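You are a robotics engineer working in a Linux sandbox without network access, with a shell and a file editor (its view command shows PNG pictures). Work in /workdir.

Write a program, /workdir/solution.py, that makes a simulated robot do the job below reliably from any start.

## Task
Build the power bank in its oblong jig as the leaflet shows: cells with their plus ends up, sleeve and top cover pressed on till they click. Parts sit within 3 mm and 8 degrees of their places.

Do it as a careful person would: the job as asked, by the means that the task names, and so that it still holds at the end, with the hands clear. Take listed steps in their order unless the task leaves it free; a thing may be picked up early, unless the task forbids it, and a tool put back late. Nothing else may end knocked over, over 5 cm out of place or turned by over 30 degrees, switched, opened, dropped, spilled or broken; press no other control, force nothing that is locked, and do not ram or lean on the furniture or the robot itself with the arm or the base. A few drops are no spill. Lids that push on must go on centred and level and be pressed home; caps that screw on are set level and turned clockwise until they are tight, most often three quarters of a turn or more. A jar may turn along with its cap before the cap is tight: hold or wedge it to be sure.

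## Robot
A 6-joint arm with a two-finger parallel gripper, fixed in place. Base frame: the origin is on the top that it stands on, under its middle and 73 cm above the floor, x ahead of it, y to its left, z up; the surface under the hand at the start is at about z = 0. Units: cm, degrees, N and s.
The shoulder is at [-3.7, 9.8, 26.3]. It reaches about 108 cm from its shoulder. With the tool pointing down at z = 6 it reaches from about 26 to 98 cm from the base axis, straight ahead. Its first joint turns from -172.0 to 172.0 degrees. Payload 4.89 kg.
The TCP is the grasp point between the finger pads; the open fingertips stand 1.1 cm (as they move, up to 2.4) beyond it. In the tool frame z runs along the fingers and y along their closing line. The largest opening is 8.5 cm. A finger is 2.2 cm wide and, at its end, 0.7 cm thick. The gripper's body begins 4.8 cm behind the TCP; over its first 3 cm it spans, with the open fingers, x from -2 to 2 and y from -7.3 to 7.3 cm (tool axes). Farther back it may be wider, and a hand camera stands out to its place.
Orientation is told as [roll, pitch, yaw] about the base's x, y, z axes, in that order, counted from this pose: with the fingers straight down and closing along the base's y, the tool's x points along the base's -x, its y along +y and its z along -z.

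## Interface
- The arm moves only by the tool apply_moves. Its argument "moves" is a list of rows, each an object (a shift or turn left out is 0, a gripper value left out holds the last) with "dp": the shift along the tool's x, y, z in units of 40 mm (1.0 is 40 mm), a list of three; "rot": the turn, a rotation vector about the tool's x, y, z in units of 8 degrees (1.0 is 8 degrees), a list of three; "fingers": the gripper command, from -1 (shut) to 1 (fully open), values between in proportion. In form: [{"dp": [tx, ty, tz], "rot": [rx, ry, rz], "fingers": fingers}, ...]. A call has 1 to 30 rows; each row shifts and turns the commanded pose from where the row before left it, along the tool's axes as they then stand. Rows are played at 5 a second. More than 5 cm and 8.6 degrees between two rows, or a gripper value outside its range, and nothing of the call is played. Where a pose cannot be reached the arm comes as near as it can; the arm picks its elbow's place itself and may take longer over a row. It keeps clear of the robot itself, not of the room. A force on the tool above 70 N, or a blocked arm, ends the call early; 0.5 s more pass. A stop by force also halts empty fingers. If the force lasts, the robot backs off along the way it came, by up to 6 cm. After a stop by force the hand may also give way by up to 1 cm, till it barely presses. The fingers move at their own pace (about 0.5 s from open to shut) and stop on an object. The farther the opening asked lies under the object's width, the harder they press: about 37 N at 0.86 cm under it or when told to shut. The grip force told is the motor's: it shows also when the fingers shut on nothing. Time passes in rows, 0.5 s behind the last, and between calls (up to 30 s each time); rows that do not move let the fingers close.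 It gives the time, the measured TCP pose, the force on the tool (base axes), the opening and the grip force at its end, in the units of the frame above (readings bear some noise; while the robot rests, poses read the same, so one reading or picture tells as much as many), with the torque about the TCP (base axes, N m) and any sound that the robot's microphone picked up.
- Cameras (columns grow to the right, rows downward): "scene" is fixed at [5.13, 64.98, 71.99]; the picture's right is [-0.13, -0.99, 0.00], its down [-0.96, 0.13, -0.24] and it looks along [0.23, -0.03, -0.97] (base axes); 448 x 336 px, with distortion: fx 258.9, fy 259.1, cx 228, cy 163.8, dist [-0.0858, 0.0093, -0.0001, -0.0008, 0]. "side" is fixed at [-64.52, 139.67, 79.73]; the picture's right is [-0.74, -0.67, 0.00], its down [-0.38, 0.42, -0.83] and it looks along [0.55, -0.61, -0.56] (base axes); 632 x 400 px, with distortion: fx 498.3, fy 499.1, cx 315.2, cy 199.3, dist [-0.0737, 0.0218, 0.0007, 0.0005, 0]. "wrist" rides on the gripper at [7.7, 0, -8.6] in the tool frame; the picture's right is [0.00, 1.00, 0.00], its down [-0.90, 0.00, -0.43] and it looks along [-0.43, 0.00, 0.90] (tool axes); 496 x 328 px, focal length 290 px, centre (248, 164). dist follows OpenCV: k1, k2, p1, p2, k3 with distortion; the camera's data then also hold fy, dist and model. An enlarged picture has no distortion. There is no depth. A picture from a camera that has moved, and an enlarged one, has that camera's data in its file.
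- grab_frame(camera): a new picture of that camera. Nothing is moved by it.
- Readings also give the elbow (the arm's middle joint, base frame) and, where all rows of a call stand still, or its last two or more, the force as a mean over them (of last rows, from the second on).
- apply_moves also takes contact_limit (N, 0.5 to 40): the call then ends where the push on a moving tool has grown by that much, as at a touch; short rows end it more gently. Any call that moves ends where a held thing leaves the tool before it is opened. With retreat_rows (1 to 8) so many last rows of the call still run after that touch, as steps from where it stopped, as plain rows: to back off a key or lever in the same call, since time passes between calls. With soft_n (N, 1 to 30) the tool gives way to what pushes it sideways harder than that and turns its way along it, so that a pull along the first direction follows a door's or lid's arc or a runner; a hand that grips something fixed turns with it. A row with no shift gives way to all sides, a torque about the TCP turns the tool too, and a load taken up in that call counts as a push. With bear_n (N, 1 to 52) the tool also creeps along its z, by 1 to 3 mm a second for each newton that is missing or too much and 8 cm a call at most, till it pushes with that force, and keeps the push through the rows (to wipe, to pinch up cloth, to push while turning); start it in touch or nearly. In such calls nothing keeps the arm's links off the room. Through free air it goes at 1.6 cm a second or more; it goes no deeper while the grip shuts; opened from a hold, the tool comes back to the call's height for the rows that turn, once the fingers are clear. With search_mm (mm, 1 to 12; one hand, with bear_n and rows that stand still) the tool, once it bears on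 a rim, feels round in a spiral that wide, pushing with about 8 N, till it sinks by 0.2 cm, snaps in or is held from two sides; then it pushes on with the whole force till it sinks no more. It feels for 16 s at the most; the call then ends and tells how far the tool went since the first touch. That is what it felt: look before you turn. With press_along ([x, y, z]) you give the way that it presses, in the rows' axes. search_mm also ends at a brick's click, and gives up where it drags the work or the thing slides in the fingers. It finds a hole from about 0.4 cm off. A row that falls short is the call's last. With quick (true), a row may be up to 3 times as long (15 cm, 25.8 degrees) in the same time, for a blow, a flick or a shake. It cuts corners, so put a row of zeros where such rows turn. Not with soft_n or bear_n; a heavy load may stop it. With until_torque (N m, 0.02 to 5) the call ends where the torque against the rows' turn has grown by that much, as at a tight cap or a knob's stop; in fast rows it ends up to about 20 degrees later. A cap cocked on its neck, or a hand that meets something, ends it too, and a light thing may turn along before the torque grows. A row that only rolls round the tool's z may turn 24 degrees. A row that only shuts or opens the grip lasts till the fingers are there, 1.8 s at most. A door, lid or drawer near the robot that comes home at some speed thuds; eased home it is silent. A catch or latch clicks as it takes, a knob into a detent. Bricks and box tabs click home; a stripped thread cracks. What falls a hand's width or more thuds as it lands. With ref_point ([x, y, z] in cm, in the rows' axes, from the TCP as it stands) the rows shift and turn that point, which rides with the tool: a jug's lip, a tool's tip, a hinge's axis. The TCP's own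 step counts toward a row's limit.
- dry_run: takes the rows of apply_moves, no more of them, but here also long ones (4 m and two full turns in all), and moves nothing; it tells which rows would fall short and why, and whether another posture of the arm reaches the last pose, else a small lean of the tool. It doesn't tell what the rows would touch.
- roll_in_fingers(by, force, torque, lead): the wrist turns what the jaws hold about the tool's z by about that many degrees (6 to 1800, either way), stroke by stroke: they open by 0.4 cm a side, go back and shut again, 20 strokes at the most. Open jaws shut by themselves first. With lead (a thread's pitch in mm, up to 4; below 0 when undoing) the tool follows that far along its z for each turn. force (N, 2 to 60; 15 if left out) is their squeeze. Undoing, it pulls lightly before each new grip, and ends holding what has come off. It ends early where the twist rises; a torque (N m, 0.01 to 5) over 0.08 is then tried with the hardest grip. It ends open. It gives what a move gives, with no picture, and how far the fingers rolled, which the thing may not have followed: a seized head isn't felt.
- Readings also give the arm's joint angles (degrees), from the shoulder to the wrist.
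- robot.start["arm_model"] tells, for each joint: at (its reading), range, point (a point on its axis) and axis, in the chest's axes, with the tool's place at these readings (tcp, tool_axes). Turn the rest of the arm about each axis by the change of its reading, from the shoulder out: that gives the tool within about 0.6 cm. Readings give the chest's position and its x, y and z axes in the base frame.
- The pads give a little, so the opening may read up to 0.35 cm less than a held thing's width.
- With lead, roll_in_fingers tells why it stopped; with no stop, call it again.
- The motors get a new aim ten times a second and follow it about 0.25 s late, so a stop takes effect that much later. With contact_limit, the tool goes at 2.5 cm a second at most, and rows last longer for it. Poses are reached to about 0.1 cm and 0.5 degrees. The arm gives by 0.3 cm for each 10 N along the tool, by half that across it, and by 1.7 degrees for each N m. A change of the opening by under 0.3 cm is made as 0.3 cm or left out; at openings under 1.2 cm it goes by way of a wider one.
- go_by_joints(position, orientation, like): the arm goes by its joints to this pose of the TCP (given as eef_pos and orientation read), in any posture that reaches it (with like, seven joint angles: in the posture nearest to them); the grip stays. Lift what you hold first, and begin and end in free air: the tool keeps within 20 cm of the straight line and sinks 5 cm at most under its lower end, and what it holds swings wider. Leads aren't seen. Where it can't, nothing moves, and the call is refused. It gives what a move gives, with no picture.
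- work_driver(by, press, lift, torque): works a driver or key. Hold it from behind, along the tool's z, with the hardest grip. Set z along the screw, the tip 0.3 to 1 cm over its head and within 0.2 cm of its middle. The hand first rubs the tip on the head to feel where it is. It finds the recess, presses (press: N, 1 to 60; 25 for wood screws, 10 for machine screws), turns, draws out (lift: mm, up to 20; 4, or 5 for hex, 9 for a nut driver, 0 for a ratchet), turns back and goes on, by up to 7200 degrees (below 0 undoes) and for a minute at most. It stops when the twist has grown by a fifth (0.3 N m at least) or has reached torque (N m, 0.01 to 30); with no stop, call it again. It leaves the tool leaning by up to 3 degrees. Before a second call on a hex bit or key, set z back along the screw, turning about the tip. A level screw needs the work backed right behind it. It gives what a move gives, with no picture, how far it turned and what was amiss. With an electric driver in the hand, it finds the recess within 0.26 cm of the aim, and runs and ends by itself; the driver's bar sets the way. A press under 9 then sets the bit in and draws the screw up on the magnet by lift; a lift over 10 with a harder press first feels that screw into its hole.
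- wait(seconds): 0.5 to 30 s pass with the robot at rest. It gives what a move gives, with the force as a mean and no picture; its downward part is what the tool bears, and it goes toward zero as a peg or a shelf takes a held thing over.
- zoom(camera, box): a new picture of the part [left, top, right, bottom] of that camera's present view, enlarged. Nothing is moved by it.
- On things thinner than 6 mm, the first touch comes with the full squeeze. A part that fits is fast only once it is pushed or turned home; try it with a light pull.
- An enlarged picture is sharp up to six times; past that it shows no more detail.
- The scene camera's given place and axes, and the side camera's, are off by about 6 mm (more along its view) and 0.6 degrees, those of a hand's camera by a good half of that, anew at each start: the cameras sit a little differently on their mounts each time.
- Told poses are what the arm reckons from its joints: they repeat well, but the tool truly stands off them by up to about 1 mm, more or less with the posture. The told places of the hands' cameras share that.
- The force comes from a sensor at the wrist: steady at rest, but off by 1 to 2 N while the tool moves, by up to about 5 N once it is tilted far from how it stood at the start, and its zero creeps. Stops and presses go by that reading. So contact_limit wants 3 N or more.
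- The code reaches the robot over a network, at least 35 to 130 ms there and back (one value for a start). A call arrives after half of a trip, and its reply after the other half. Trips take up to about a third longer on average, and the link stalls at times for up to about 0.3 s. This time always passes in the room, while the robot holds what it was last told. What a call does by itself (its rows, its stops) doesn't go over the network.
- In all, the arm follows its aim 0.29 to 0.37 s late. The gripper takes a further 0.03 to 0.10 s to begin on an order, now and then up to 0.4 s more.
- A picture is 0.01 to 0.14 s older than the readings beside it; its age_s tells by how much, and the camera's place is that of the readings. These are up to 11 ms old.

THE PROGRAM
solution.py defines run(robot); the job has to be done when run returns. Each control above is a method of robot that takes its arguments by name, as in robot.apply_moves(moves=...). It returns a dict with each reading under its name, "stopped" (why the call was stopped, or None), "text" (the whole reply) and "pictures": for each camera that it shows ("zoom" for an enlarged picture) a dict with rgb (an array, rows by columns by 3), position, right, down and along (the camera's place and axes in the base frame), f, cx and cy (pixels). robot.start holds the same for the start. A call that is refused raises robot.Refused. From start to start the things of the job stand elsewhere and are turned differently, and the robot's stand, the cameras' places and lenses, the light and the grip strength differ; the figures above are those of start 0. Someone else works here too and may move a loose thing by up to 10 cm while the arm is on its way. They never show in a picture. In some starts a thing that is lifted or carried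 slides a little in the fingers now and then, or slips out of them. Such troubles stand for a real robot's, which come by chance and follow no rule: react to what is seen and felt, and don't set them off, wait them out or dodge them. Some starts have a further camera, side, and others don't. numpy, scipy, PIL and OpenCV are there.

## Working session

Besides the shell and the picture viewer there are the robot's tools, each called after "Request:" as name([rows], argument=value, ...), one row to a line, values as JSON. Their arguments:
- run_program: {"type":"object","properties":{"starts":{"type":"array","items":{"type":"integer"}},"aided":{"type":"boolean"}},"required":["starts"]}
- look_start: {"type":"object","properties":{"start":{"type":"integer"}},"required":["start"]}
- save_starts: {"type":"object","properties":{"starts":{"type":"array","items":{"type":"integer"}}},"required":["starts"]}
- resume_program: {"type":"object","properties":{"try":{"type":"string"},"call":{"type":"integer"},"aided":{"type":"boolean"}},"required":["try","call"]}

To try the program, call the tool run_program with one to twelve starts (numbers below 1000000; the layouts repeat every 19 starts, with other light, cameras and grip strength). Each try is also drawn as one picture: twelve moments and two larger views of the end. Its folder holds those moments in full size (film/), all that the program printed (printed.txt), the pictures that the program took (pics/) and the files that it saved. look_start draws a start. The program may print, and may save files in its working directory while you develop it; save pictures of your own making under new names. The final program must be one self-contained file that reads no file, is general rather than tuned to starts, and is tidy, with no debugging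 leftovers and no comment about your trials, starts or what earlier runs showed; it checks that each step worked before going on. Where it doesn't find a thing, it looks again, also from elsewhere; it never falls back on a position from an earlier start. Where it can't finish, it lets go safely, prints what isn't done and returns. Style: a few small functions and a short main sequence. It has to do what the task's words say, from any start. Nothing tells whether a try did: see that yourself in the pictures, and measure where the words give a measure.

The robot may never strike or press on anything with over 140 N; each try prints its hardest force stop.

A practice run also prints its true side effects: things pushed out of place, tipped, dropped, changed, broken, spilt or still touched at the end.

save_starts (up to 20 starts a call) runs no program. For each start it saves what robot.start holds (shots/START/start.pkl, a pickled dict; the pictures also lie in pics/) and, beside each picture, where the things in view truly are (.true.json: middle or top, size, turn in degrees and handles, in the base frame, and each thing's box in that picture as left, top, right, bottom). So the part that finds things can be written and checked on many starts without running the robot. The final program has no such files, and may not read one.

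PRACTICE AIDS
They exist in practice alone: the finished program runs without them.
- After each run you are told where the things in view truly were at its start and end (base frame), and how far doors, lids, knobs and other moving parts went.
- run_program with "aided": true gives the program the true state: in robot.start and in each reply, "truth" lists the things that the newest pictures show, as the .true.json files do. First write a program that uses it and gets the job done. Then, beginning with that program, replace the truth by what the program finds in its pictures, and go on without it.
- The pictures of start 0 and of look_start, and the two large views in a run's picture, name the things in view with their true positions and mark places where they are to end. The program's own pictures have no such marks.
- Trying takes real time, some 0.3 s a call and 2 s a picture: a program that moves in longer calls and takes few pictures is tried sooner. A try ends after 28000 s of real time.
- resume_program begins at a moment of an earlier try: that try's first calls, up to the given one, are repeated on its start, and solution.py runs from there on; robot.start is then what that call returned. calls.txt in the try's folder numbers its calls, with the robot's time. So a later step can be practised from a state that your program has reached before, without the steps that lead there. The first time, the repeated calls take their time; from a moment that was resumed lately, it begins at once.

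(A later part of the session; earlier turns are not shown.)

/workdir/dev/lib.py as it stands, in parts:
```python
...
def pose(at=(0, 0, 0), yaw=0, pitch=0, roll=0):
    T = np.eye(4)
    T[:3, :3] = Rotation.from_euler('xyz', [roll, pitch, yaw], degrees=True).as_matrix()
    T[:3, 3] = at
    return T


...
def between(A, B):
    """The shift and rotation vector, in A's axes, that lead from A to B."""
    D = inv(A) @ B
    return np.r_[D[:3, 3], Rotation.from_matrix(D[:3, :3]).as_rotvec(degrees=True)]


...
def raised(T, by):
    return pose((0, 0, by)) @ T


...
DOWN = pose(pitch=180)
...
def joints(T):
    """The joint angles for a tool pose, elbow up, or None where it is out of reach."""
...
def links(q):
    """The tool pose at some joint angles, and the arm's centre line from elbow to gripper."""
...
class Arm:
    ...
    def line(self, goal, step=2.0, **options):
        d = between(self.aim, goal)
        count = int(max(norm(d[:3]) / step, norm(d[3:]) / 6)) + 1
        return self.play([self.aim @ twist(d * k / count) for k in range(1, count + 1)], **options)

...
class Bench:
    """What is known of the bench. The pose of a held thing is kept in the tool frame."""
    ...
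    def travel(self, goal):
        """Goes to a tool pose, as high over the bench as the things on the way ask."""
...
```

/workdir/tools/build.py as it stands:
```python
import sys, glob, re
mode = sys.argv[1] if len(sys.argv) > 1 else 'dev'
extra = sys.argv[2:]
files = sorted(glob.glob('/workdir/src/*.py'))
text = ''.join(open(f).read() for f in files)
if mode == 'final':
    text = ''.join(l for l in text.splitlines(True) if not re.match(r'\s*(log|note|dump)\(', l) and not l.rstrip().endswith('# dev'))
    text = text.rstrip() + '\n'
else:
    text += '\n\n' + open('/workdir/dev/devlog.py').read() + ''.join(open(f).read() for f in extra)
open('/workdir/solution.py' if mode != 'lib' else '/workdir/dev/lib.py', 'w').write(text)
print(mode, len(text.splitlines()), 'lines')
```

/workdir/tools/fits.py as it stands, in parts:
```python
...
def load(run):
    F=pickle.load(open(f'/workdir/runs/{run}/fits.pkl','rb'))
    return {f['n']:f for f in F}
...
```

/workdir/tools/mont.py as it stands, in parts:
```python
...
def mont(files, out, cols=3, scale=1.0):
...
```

Request:
run_program(starts=[26], aided=true)

```text
start 26: the program crashed; ended at 6 s after 9 calls; force stops 0; side effects: none; picture: runs/014_start26/film.png
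truly, at the start (base frame, cm): black bottom cap middle [5.5, 86.2, 0.9], turned 167.0 degrees; yellow cell spacer middle [-5.3, 92.6, 1.1], turned 4.0 degrees; green round cell middle [25.1, 76.3, 3.3], turned 67.0 degrees; green round cell middle [28.3, 95.1, 3.3], turned 42.0 degrees; green round cell middle [21.5, 61.7, 3.3], turned -33.0 degrees; green round cell middle [9.4, 92.9, 3.3], turned -64.0 degrees; green round cell middle [28.6, 80.7, 3.3], turned -108.0 degrees; green round cell middle [4.7, 78.4, 3.3], turned 24.0 degrees; orange cell spacer middle [-3.6, 63.8, 1.4], turned 12.0 degrees; blue contact plate middle [2.4, 41.3, 1.2], turned -105.0 degrees; green converter board middle [-0.9, 50.6, 1.1], turned -95.0 degrees; red push cap middle [-4.4, 71.1, 1.0], turned 46.0 degrees; white torch lens middle [26.0, 53.2, 0.9], turned 81.0 degrees; teal case sleeve middle [25.1, 38.6, 2.7], turned 86.0 degrees; black top cover middle [18.2, 53.4, 0.6], turned 6.0 degrees; yellow current meter middle [28.0, 24.7, 5.6], turned -90.0 degrees
truly, at the end (base frame, cm): black bottom cap middle [5.5, 86.2, 0.9], turned 167.0 degrees; yellow cell spacer middle [-5.3, 92.6, 1.1], turned 4.0 degrees; green round cell middle [25.1, 76.3, 3.3], turned 67.0 degrees; green round cell middle [28.3, 95.1, 3.3], turned 42.0 degrees; green round cell middle [21.5, 61.7, 3.3], turned -33.0 degrees; green round cell middle [9.4, 92.9, 3.3], turned -64.0 degrees; green round cell middle [28.6, 80.7, 3.3], turned -108.0 degrees; green round cell middle [4.7, 78.4, 3.3], turned 24.0 degrees; orange cell spacer middle [-3.6, 63.8, 1.4], turned 12.0 degrees; blue contact plate middle [2.4, 41.3, 1.2], turned -105.0 degrees; green converter board middle [-0.9, 50.6, 1.1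], turned -95.0 degrees; red push cap middle [-4.4, 71.1, 1.0], turned 46.0 degrees; white torch lens middle [26.0, 53.2, 0.9], turned 81.0 degrees; teal case sleeve middle [25.1, 38.6, 2.7], turned 86.0 degrees; black top cover middle [18.2, 53.4, 0.6], turned 6.0 degrees; yellow current meter middle [28.0, 24.7, 5.6], turned -90.0 degrees
 pose from here; it does with the tool turned by [-26.0, -12.0, -7.0] degrees about the base axes)
44 42 20 [ 50. -21. 118. 115.  83. -21.] would fall short: row 1 (row 1: the arm would meet the robot's body; short by 2.3 cm and 56.0 degrees; no clear posture reaches the last pose from here; it does with the tool turned by [-13.0, -6.0, -4.0] degrees about the base axes)
50 42 20 [ 53. -12. 111. 118.  84. -18.] every row is in reach
38 42 0 [ 51. -19. 109.  91.  90. -21.] would fall short: row 1 (row 1: the arm would meet the robot's body; short by 3.6 cm and 54.0 degrees; no clear posture reaches the last pose from here; it does with the tool turned by [-13.0, -7.0, 0.0] degrees about the base axes)
32 30 0 [ 47. -26. 131. 105.  90. -25.] would fall short: row 1 (row 1: the arm would meet the robot's body; short by 15.4 cm and 55.0 degrees; no clear posture reaches the last pose from here; it does with the tool turned by [-14.0, 5.0, 0.0] degrees about the base axes)
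28 10 0 [ 43.  -6. 157. 151.  90. -29.] would fall short: row 1 (row 1: the arm would meet the robot's body; short by 34.8 cm and 56.0 degrees; another posture of the arm reaches the last pose)
AttributeError: 'NoneType' object has no attribute 'rint'

The above exception was the direct cause of the following exception:

Traceback (most recent call last):
  File "solution.py", line 720, in run
    print(rr, z, lean, np.round(joints(T)), robot.dry_run(moves=[{'dp': (d[:3] / 4).tolist(), 'rot': (d[3:] / 8).tolist()}])['text'][-400:])
                       ~~~~~~~~^^^^^^^^^^^
TypeError: loop of ufunc does not support argument 0 of type NoneType which has no callable rint method
```

```bash
cd /workdir; cat runs/014_start26/printed.txt
```

```text
[    1] [19.39, 40.8, 42.02, -0.0, -0.1, 0.1] [53.6, -11.4, 104.0, 92.7, 90.0, 53.6] []
[    1] [19.13, 39.57, 42.19, 16.5, -2.4, 4.2] [17.85, 36.11, 42.0, 71.83, -20.0, 0.0] [51.6, -16.1, 108.4, 96.6, 87.9, 35.1] []
time: 4.2
eef_pos: [19.13, 39.57, 42.19]
orientation: [4.2, -2.4, 16.5]
ft_force: [0.4, 0.0, -0.1]
moment: [-0.01, 0.06, 0.01]
grip_width: 8.53
grip_force: 0.0
joint angles: [51.6, -16.1, 0.0, 108.4, 96.6, 87.9, 35.1]
elbow: [-1.89, -8.81, 67.11]
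out of reach, approached as far as the arm can: row 5 (row 5: the arm would meet the robot's body; short by 0.5 cm and 7.0 degrees)
joints allow a turn about the tool's z of: [140.0, -210.0]
chest position: [-0.01, 0.0, 26.29]
chest axes: [[1.0, 0.0, 0.0], [0.0, 1.0, 0.0], [0.0, 0.0, 1.0]]
dict_keys(['stopped', 'text', 'time', 'eef_pos', 'orientation', 'ft_force', 'mean force', 'moment', 'grip_width', 'grip_force', 'joint angles', 'elbow', 'chest position', 'chest axes', 'truth', 'pictures'])
38 42 20 [ 45. -31. 123. 109.  81. -25.] would fall short: row 1 (row 1: the arm would meet the robot's body; short by 3.7 cm and 57.0 degrees; no clear posture reaches the last pose from here; it does with the tool turned by [-26.0, -12.0, -7.0] degrees about the base axes)
44 42 20 [ 50. -21. 118. 115.  83. -21.] would fall short: row 1 (row 1: the arm would meet the robot's body; short by 2.3 cm and 56.0 degrees; no clear posture reaches the last pose from here; it does with the tool turned by [-13.0, -6.0, -4.0] degrees about the base axes)
50 42 20 [ 53. -12. 111. 118.  84. -18.] every row is in reach
38 42 0 [ 51. -19. 109.  91.  90. -21.] would fall short: row 1 (row 1: the arm would meet the robot's body; short by 3.6 cm and 54.0 degrees; no clear posture reaches the last pose from here; it does with the tool turned by [-13.0, -7.0, 0.0] degrees about the base axes)
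32 30 0 [ 47. -26. 131. 105.  90. -25.] would fall short: row 1 (row 1: the arm would meet the robot's body; short by 15.4 cm and 55.0 degrees; no clear posture reaches the last pose from here; it does with the tool turned by [-14.0, 5.0, 0.0] degrees about the base axes)
28 10 0 [ 43.  -6. 157. 151.  90. -29.] would fall short: row 1 (row 1: the arm would meet the robot's body; short by 34.8 cm and 56.0 degrees; another posture of the arm reaches the last pose)
AttributeError: 'NoneType' object has no attribute 'rint'

The above exception was the direct cause of the following exception:

Traceback (most recent call last):
  File "solution.py", line 720, in run
    print(rr, z, lean, np.round(joints(T)), robot.dry_run(moves=[{'dp': (d[:3] / 4).tolist(), 'rot': (d[3:] / 8).tolist()}])['text'][-400:])
                       ~~~~~~~~^^^^^^^^^^^
TypeError: loop of ufunc does not support argument 0 of type NoneType which has no callable rint method
```

```bash
cd /workdir; cat > dev/exp5.py <<'E'
import re
def dry(robot, arm, poses):
    steps = [between(A, B) for A, B in zip([arm.aim] + poses, poses)]
    t = robot.dry_run(moves=[{'dp': (d[:3] / 4).tolist(), 'rot': (d[3:] / 8).tolist()} for d in steps])['text']
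    m = re.search(r'\(row (\d+): ([^;]*)', t)
    return (int(m[1]) - 1, m[2]) if m else None
def run(robot):
    bench = Bench(robot); arm = bench.arm
    q = arm.q.copy(); q[1:] = (0, 90, 90, 90, 0)
    arm.line(raised(arm.aim, 8)); bench.travel(links(q)[0])
    for q1 in range(-90, 121, 15):
        qs = list(np.linspace(q, np.r_[q1, q[1:]], 12)[1:]) + [np.array([q1, -a, 90 + a, 90, 90, 0]) for a in range(3, 46, 3)]
        r = dry(robot, arm, [links(x)[0] for x in qs]); print(q1, r and (qs[r[0]][:2], r[1]))
    for b in (-20, 20, 75):
      for yaw in (0, 60, 120, 165, -60, -120):
        out = []
        for z, lean in ((3, 0), (14, 0), (5, 25), (5, -25)):
            Ts = [pose((6, 0, 0), b) @ pose((r, 0, z), yaw, lean) @ DOWN for r in range(50, 23, -2)]
            if joints(Ts[0]) is None: out.append('x'); continue
            pre = [links(x)[0] for x in np.linspace(q, joints(Ts[0]), 14)[1:]]
            r = dry(robot, arm, pre + Ts); mine = min([50 - 2 * k for k, T in enumerate(Ts) if joints(T) is not None])
            out.append((mine, r and (50 - 2 * (r[0] - 13), r[1][-22:], None if joints((pre + Ts)[r[0]]) is None else np.round(joints((pre + Ts)[r[0]])).astype(int).tolist()[:5])))
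        print(b, yaw, out)
E
python3 tools/build.py dev dev/exp5.py
```

```text
dev 730 lines
```

Request:
run_program(starts=[26,12], aided=true)

```text
start 26: the program ran to its end; ended at 11 s after 77 calls; force stops 0; side effects: none; picture: runs/015_start26/film.png
truly, at the start (base frame, cm): black bottom cap middle [5.5, 86.2, 0.9], turned 167.0 degrees; yellow cell spacer middle [-5.3, 92.6, 1.1], turned 4.0 degrees; green round cell middle [25.1, 76.3, 3.3], turned 67.0 degrees; green round cell middle [28.3, 95.1, 3.3], turned 42.0 degrees; green round cell middle [21.5, 61.7, 3.3], turned -33.0 degrees; green round cell middle [9.4, 92.9, 3.3], turned -64.0 degrees; green round cell middle [28.6, 80.7, 3.3], turned -108.0 degrees; green round cell middle [4.7, 78.4, 3.3], turned 24.0 degrees; orange cell spacer middle [-3.6, 63.8, 1.4], turned 12.0 degrees; blue contact plate middle [2.4, 41.3, 1.2], turned -105.0 degrees; green converter board middle [-0.9, 50.6, 1.1], turned -95.0 degrees; red push cap middle [-4.4, 71.1, 1.0], turned 46.0 degrees; white torch lens middle [26.0, 53.2, 0.9], turned 81.0 degrees; teal case sleeve middle [25.1, 38.6, 2.7], turned 86.0 degrees; black top cover middle [18.2, 53.4, 0.6], turned 6.0 degrees; yellow current meter middle [28.0, 24.7, 5.6], turned -90.0 degrees
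truly, at the end (base frame, cm): black bottom cap middle [5.5, 86.2, 0.9], turned 167.0 degrees; yellow cell spacer middle [-5.3, 92.6, 1.1], turned 4.0 degrees; green round cell middle [25.1, 76.3, 3.3], turned 67.0 degrees; green round cell middle [28.3, 95.1, 3.3], turned 42.0 degrees; green round cell middle [21.5, 61.7, 3.3], turned -33.0 degrees; green round cell middle [9.4, 92.9, 3.3], turned -64.0 degrees; green round cell middle [28.6, 80.7, 3.3], turned -108.0 degrees; green round cell middle [4.7, 78.4, 3.3], turned 24.0 degrees; orange cell spacer middle [-3.6, 63.8, 1.4], turned 12.0 degrees; blue contact plate middle [2.4, 41.3, 1.2], turned -105.0 degrees; green converter board middle [-0.9, 50.6, 1.1], turned -95.0 degrees; red push cap middle [-4.4, 71.1, 1.0], turned 46.0 degrees; white torch lens middle [26.0, 53.2, 0.9], turned 81.0 degrees; teal case sleeve middle [25.1, 38.6, 2.7], turned 86.0 degrees; black top cover middle [18.2, 53.4, 0.6], turned 6.0 degrees
-90 None
-75 None
-60 None
-45 None
-30 None
-15 None
0 None
15 None
30 (array([ 30, -33]), "the arm would meet the robot's body")
45 (array([ 45, -18]), "the arm would meet the robot's body")
60 (array([ 60, -18]), "the arm would meet the robot's body")
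75 (array([ 75, -21]), "the arm would meet the robot's body")
90 None
105 None
120 None
-20 0 [(30, (28, " meet the robot's body", None)), (28, None), (24, None), (40, (36, " meet the robot's body", None))]
-20 60 [(30, (28, " meet the robot's body", None)), (28, None), (24, None), (34, (30, " meet the robot's body", None))]
-20 120 [(30, (28, " meet the robot's body", None)), (28, None), (34, (30, " meet the robot's body", None)), (24, None)]
-20 165 ['x', 'x', 'x', 'x']
-20 -60 [(30, (28, " meet the robot's body", None)), (28, None), (24, None), (34, (30, " meet the robot's body", None))]
-20 -120 [(30, (28, " meet the robot's body", None)), (28, None), (34, (30, " meet the robot's body", None)), (24, None)]
20 0 [(30, (28, " meet the robot's body", None)), (28, None), (24, None), (40, (36, " meet the robot's body", None))]
20 60 [(30, (28, " meet the robot's body", None)), (28, None), (24, None), (34, (30, " meet the robot's body", None))]
20 120 [(30, (26, " meet the robot's body", None)), (28, None), (34, (30, " meet the robot's body", None)), (24, None)]
20 165 ['x', 'x', 'x', 'x']
20 -60 [(30, (28, " meet the robot's body", None)), (28, None), (24, None), (34, (30, " meet the robot's body", None))]
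20 -120 [(30, (28, " meet the robot's body", None)), (28, None), (34, (30, " meet the robot's body", None)), (24, None)]
75 0 [(30, (28, " meet the robot's body", None)), (28, (26, " meet the robot's body", None)), (24, None), (40, (36, " meet the robot's body", None))]
75 60 [(30, (28, " meet the robot's body", None)), (28, (26, " meet the robot's body", None)), (24, None), (34, (30, " meet the robot's body", None))]
75 120 [(30, (26, " meet the robot's body", None)), (28, (26, " meet the robot's body", None)), (34, (30, " meet the robot's body", None)), (24, None)]
75 165 ['x', 'x', 'x', 'x']
75 -60 [(30, (26, " meet the robot's body", None)), (28, (26, " meet the robot's body", None)), (24, None), (34, (30, " meet the robot's body", None))]
75 -120 [(30, (28, " meet the robot's body", None)), (28, (26, " meet the robot's body", None)), (34, (30, " meet the robot's body", None)), (24, None)]

start 12: the program ran to its end; ended at 12 s after 77 calls; force stops 0; side effects: none; picture: runs/015_start12/film.png
truly, at the start (base frame, cm): black bottom cap middle [62.4, -0.7, 0.9], turned 11.0 degrees; yellow cell spacer middle [46.2, 38.8, 1.1], turned -26.0 degrees; green round cell middle [52.9, -7.4, 3.3], turned 155.0 degrees; green round cell middle [43.3, 4.5, 3.3], turned -26.0 degrees; green round cell middle [52.9, 7.4, 3.3], turned 103.0 degrees; green round cell middle [50.5, 26.5, 3.3], turned -58.0 degrees; green round cell middle [75.0, 9.7, 3.3], turned -175.0 degrees; green round cell middle [38.2, 16.0, 3.3], turned -129.0 degrees; orange cell spacer middle [74.4, 0.5, 1.4], turned 108.0 degrees; blue contact plate middle [84.5, 4.3, 1.2], turned 18.0 degrees; green converter board middle [58.3, 5.3, 1.1], turned 164.0 degrees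; red push cap middle [50.6, 1.7, 1.0], turned -85.0 degrees; white torch lens middle [105.4, 8.7, 0.9], turned -36.0 degrees; teal case sleeve middle [90.3, 20.6, 2.7], turned -93.0 degrees; black top cover middle [75.8, 25.4, 0.6], turned 25.0 degrees; wooden cell block middle [49.0, 17.0, 0.8], turned 0.0 degrees
truly, at the end (base frame, cm): black bottom cap middle [62.4, -0.7, 0.9], turned 11.0 degrees; yellow cell spacer middle [46.2, 38.8, 1.1], turned -26.0 degrees; green round cell middle [52.9, -7.4, 3.3], turned 155.0 degrees; green round cell middle [43.3, 4.5, 3.3], turned -26.0 degrees; green round cell middle [52.9, 7.4, 3.3], turned 103.0 degrees; green round cell middle [50.5, 26.5, 3.3], turned -58.0 degrees; green round cell middle [75.0, 9.7, 3.3], turned -175.0 degrees; green round cell middle [38.2, 16.0, 3.3], turned -129.0 degrees; orange cell spacer middle [74.4, 0.5, 1.4], turned 108.0 degrees; blue contact plate middle [84.5, 4.3, 1.2], turned 18.0 degrees; green converter board middle [58.3, 5.3, 1.1], turned 164.0 degrees; red push cap middle [50.6, 1.7, 1.0], turned -85.0 degrees; white torch lens middle [105.4, 8.7, 0.9], turned -36.0 degrees; teal case sleeve middle [90.3, 20.6, 2.7], turned -93.0 degrees; black top cover middle [75.8, 25.4, 0.6], turned 25.0 degrees
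-90 None
-75 None
-60 None
-45 None
-30 None
-15 None
0 None
15 None
30 (array([ 30, -33]), "the arm would meet the robot's body")
45 (array([ 45, -18]), "the arm would meet the robot's body")
60 (array([ 60, -18]), "the arm would meet the robot's body")
75 (array([ 75, -21]), "the arm would meet the robot's body")
90 None
105 None
120 None
-20 0 [(30, (28, " meet the robot's body", None)), (28, None), (24, None), (40, (36, " meet the robot's body", None))]
-20 60 [(30, (28, " meet the robot's body", None)), (28, None), (24, None), (34, (30, " meet the robot's body", None))]
-20 120 [(30, (28, " meet the robot's body", None)), (28, None), (34, (30, " meet the robot's body", None)), (24, None)]
-20 165 ['x', 'x', 'x', 'x']
-20 -60 [(30, (28, " meet the robot's body", None)), (28, None), (24, None), (34, (30, " meet the robot's body", None))]
-20 -120 [(30, (26, " meet the robot's body", None)), (28, None), (34, (30, " meet the robot's body", None)), (24, None)]
20 0 [(30, (28, " meet the robot's body", None)), (28, None), (24, None), (40, (36, " meet the robot's body", None))]
20 60 [(30, (28, " meet the robot's body", None)), (28, None), (24, None), (34, (30, " meet the robot's body", None))]
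20 120 [(30, (28, " meet the robot's body", None)), (28, None), (34, (30, " meet the robot's body", None)), (24, None)]
20 165 ['x', 'x', 'x', 'x']
20 -60 [(30, (28, " meet the robot's body", None)), (28, None), (24, None), (34, (30, " meet the robot's body", None))]
20 -120 [(30, (28, " meet the robot's body", None)), (28, None), (34, (30, " meet the robot's body", None)), (24, None)]
75 0 [(30, (28, " meet the robot's body", None)), (28, (26, " meet the robot's body", None)), (24, None), (40, (36, " meet the robot's body", None))]
75 60 [(30, (28, " meet the robot's body", None)), (28, (26, " meet the robot's body", None)), (24, None), (34, (30, " meet the robot's body", None))]
75 120 [(30, (28, " meet the robot's body", None)), (28, (26, " meet the robot's body", None)), (34, (30, " meet the robot's body", None)), (24, None)]
75 165 ['x', 'x', 'x', 'x']
75 -60 [(30, (28, " meet the robot's body", None)), (28, (26, " meet the robot's body", None)), (24, None), (34, (30, " meet the robot's body", None))]
75 -120 [(30, (28, " meet the robot's body", None)), (28, (26, " meet the robot's body", None)), (34, (30, " meet the robot's body", None)), (24, None)]
```

```bash
cd /workdir; cat runs/015_start26/printed.txt | sed "s/the arm would meet the robot's body/BODY/; s/\"meet the robot's body\"/B/g; s/\" meet the robot's body\"/B/g"; head -15 runs/015_start12/printed.txt | sed "s/the arm would meet the robot's body/BODY/"
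```

```text
-90 None
-75 None
-60 None
-45 None
-30 None
-15 None
0 None
15 None
30 (array([ 30, -33]), "BODY")
45 (array([ 45, -18]), "BODY")
60 (array([ 60, -18]), "BODY")
75 (array([ 75, -21]), "BODY")
90 None
105 None
120 None
-20 0 [(30, (28, B, None)), (28, None), (24, None), (40, (36, B, None))]
-20 60 [(30, (28, B, None)), (28, None), (24, None), (34, (30, B, None))]
-20 120 [(30, (28, B, None)), (28, None), (34, (30, B, None)), (24, None)]
-20 165 ['x', 'x', 'x', 'x']
-20 -60 [(30, (28, B, None)), (28, None), (24, None), (34, (30, B, None))]
-20 -120 [(30, (28, B, None)), (28, None), (34, (30, B, None)), (24, None)]
20 0 [(30, (28, B, None)), (28, None), (24, None), (40, (36, B, None))]
20 60 [(30, (28, B, None)), (28, None), (24, None), (34, (30, B, None))]
20 120 [(30, (26, B, None)), (28, None), (34, (30, B, None)), (24, None)]
20 165 ['x', 'x', 'x', 'x']
20 -60 [(30, (28, B, None)), (28, None), (24, None), (34, (30, B, None))]
20 -120 [(30, (28, B, None)), (28, None), (34, (30, B, None)), (24, None)]
75 0 [(30, (28, B, None)), (28, (26, B, None)), (24, None), (40, (36, B, None))]
75 60 [(30, (28, B, None)), (28, (26, B, None)), (24, None), (34, (30, B, None))]
75 120 [(30, (26, B, None)), (28, (26, B, None)), (34, (30, B, None)), (24, None)]
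75 165 ['x', 'x', 'x', 'x']
75 -60 [(30, (26, B, None)), (28, (26, B, None)), (24, None), (34, (30, B, None))]
75 -120 [(30, (28, B, None)), (28, (26, B, None)), (34, (30, B, None)), (24, None)]
-90 None
-75 None
-60 None
-45 None
-30 None
-15 None
0 None
15 None
30 (array([ 30, -33]), "BODY")
45 (array([ 45, -18]), "BODY")
60 (array([ 60, -18]), "BODY")
75 (array([ 75, -21]), "BODY")
90 None
105 None
120 None
```

```bash
cd /workdir
python3 - <<'E'
import pickle,sys,cv2,numpy as np
sys.path.insert(0,'tools'); from mont import mont
ims=[]
for s,k in ((20,0),(22,0),(23,0),(29,2)):
    d=pickle.load(open(f'runs/013_start{s}/scan.pkl','rb')); ims.append(d['views'][k]['rgb'][:,:,::-1])
mont(ims,'tmp/a.png',2,1)
E
```

```text
(no output)
```

View /workdir/tmp/a.png

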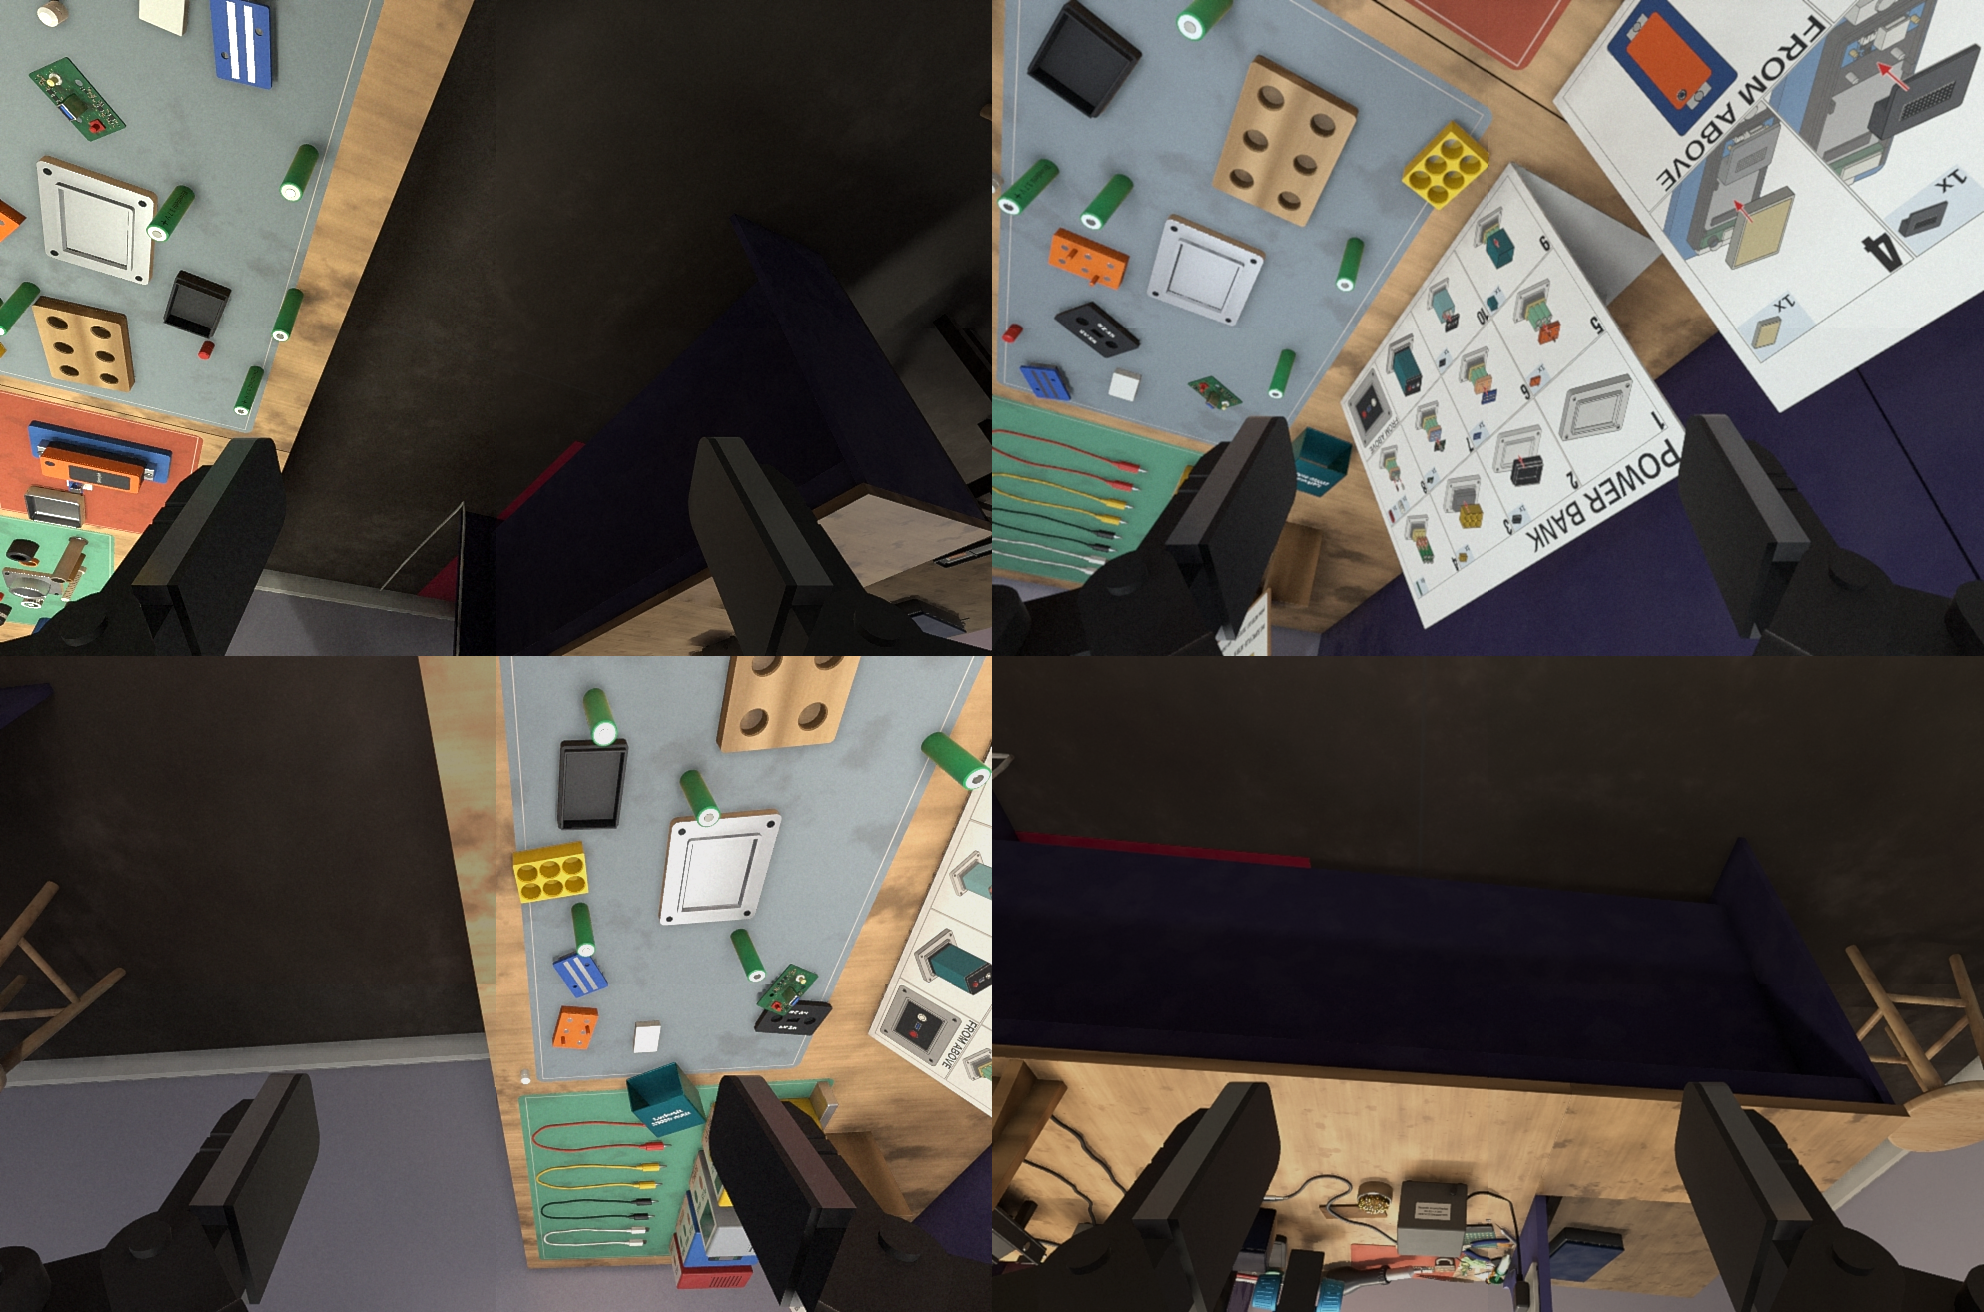

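```bash
cd /workdir && ls -la . src dev tools && cat tools/build.py && wc -l src/*.py
```

```text
.:
total 80
drwxr-xr-x 10 agent agent  4096 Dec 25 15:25 .
drwxr-xr-x 22 root  root   4096 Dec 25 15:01 ..
drwxr-xr-x  2 agent agent  4096 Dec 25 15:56 dev
drwxr-xr-x  2 agent agent  4096 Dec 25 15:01 pics
drwxr-xr-x 26 agent agent  4096 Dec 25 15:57 runs
drwxr-xr-x 59 agent agent  4096 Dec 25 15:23 shots
-rw-r--r--  1 agent agent 34467 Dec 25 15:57 solution.py
drwxr-xr-x  2 agent agent  4096 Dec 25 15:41 src
drwxr-xr-x  3 agent agent  4096 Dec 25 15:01 start0
drwxr-xr-x  2 agent agent  4096 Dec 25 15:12 tmp
drwxr-xr-x  2 agent agent  4096 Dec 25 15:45 tools

dev:
total 88
drwxr-xr-x  2 agent agent  4096 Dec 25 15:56 .
drwxr-xr-x 10 agent agent  4096 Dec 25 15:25 ..
-rw-r--r--  1 agent agent  4506 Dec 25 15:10 base.py
-rw-r--r--  1 agent agent  1752 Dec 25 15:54 devlog.py
-rw-r--r--  1 agent agent  5469 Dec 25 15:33 exp1.py
-rw-r--r--  1 agent agent  2579 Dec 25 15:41 exp2.py
-rw-r--r--  1 agent agent  1880 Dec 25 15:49 exp3.py
-rw-r--r--  1 agent agent   408 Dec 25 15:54 exp4.py
-rw-r--r--  1 agent agent  1460 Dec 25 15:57 exp5.py
-rw-r--r--  1 agent agent 33007 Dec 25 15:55 lib.py
-rw-r--r--  1 agent agent  6152 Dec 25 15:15 vis.py

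src:
total 48
drwxr-xr-x  2 agent agent 4096 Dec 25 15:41 .
drwxr-xr-x 10 agent agent 4096 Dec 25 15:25 ..
-rw-r--r--  1 agent agent 3484 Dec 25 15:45 a_geometry.py
-rw-r--r--  1 agent agent 2763 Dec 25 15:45 b_parts.py
-rw-r--r--  1 agent agent 5678 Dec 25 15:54 c_vision.py
-rw-r--r--  1 agent agent 5745 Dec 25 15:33 d_arm.py
-rw-r--r--  1 agent agent 7572 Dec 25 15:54 e_bench.py
-rw-r--r--  1 agent agent 6011 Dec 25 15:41 g_handling.py

tools:
total 44
drwxr-xr-x  2 agent agent 4096 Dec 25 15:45 .
drwxr-xr-x 10 agent agent 4096 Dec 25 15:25 ..
-rw-r--r--  1 agent agent  613 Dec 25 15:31 build.py
-rw-r--r--  1 agent agent 2460 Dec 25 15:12 cal.py
-rw-r--r--  1 agent agent 4311 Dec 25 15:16 dims.py
-rw-r--r--  1 agent agent  960 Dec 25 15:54 fits.py
-rw-r--r--  1 agent agent  624 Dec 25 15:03 mont.py
-rw-r--r--  1 agent agent  543 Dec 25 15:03 ov.py
-rw-r--r--  1 agent agent  427 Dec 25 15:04 ov2.py
-rw-r--r--  1 agent agent  828 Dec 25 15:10 ov3.py
import sys, glob, re
mode = sys.argv[1] if len(sys.argv) > 1 else 'dev'
extra = sys.argv[2:]
files = sorted(glob.glob('/workdir/src/*.py'))
text = ''.join(open(f).read() for f in files)
if mode == 'final':
    text = ''.join(l for l in text.splitlines(True) if not re.match(r'\s*(log|note|dump)\(', l) and not l.rstrip().endswith('# dev'))
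    text = text.rstrip() + '\n'
else:
    text += '\n\n' + open('/workdir/dev/devlog.py').read() + ''.join(open(f).read() for f in extra)
open('/workdir/solution.py' if mode != 'lib' else '/workdir/dev/lib.py', 'w').write(text)
print(mode, len(text.splitlines()), 'lines')
  108 src/a_geometry.py
   47 src/b_parts.py
  116 src/c_vision.py
  129 src/d_arm.py
  150 src/e_bench.py
  127 src/g_handling.py
  677 total
```

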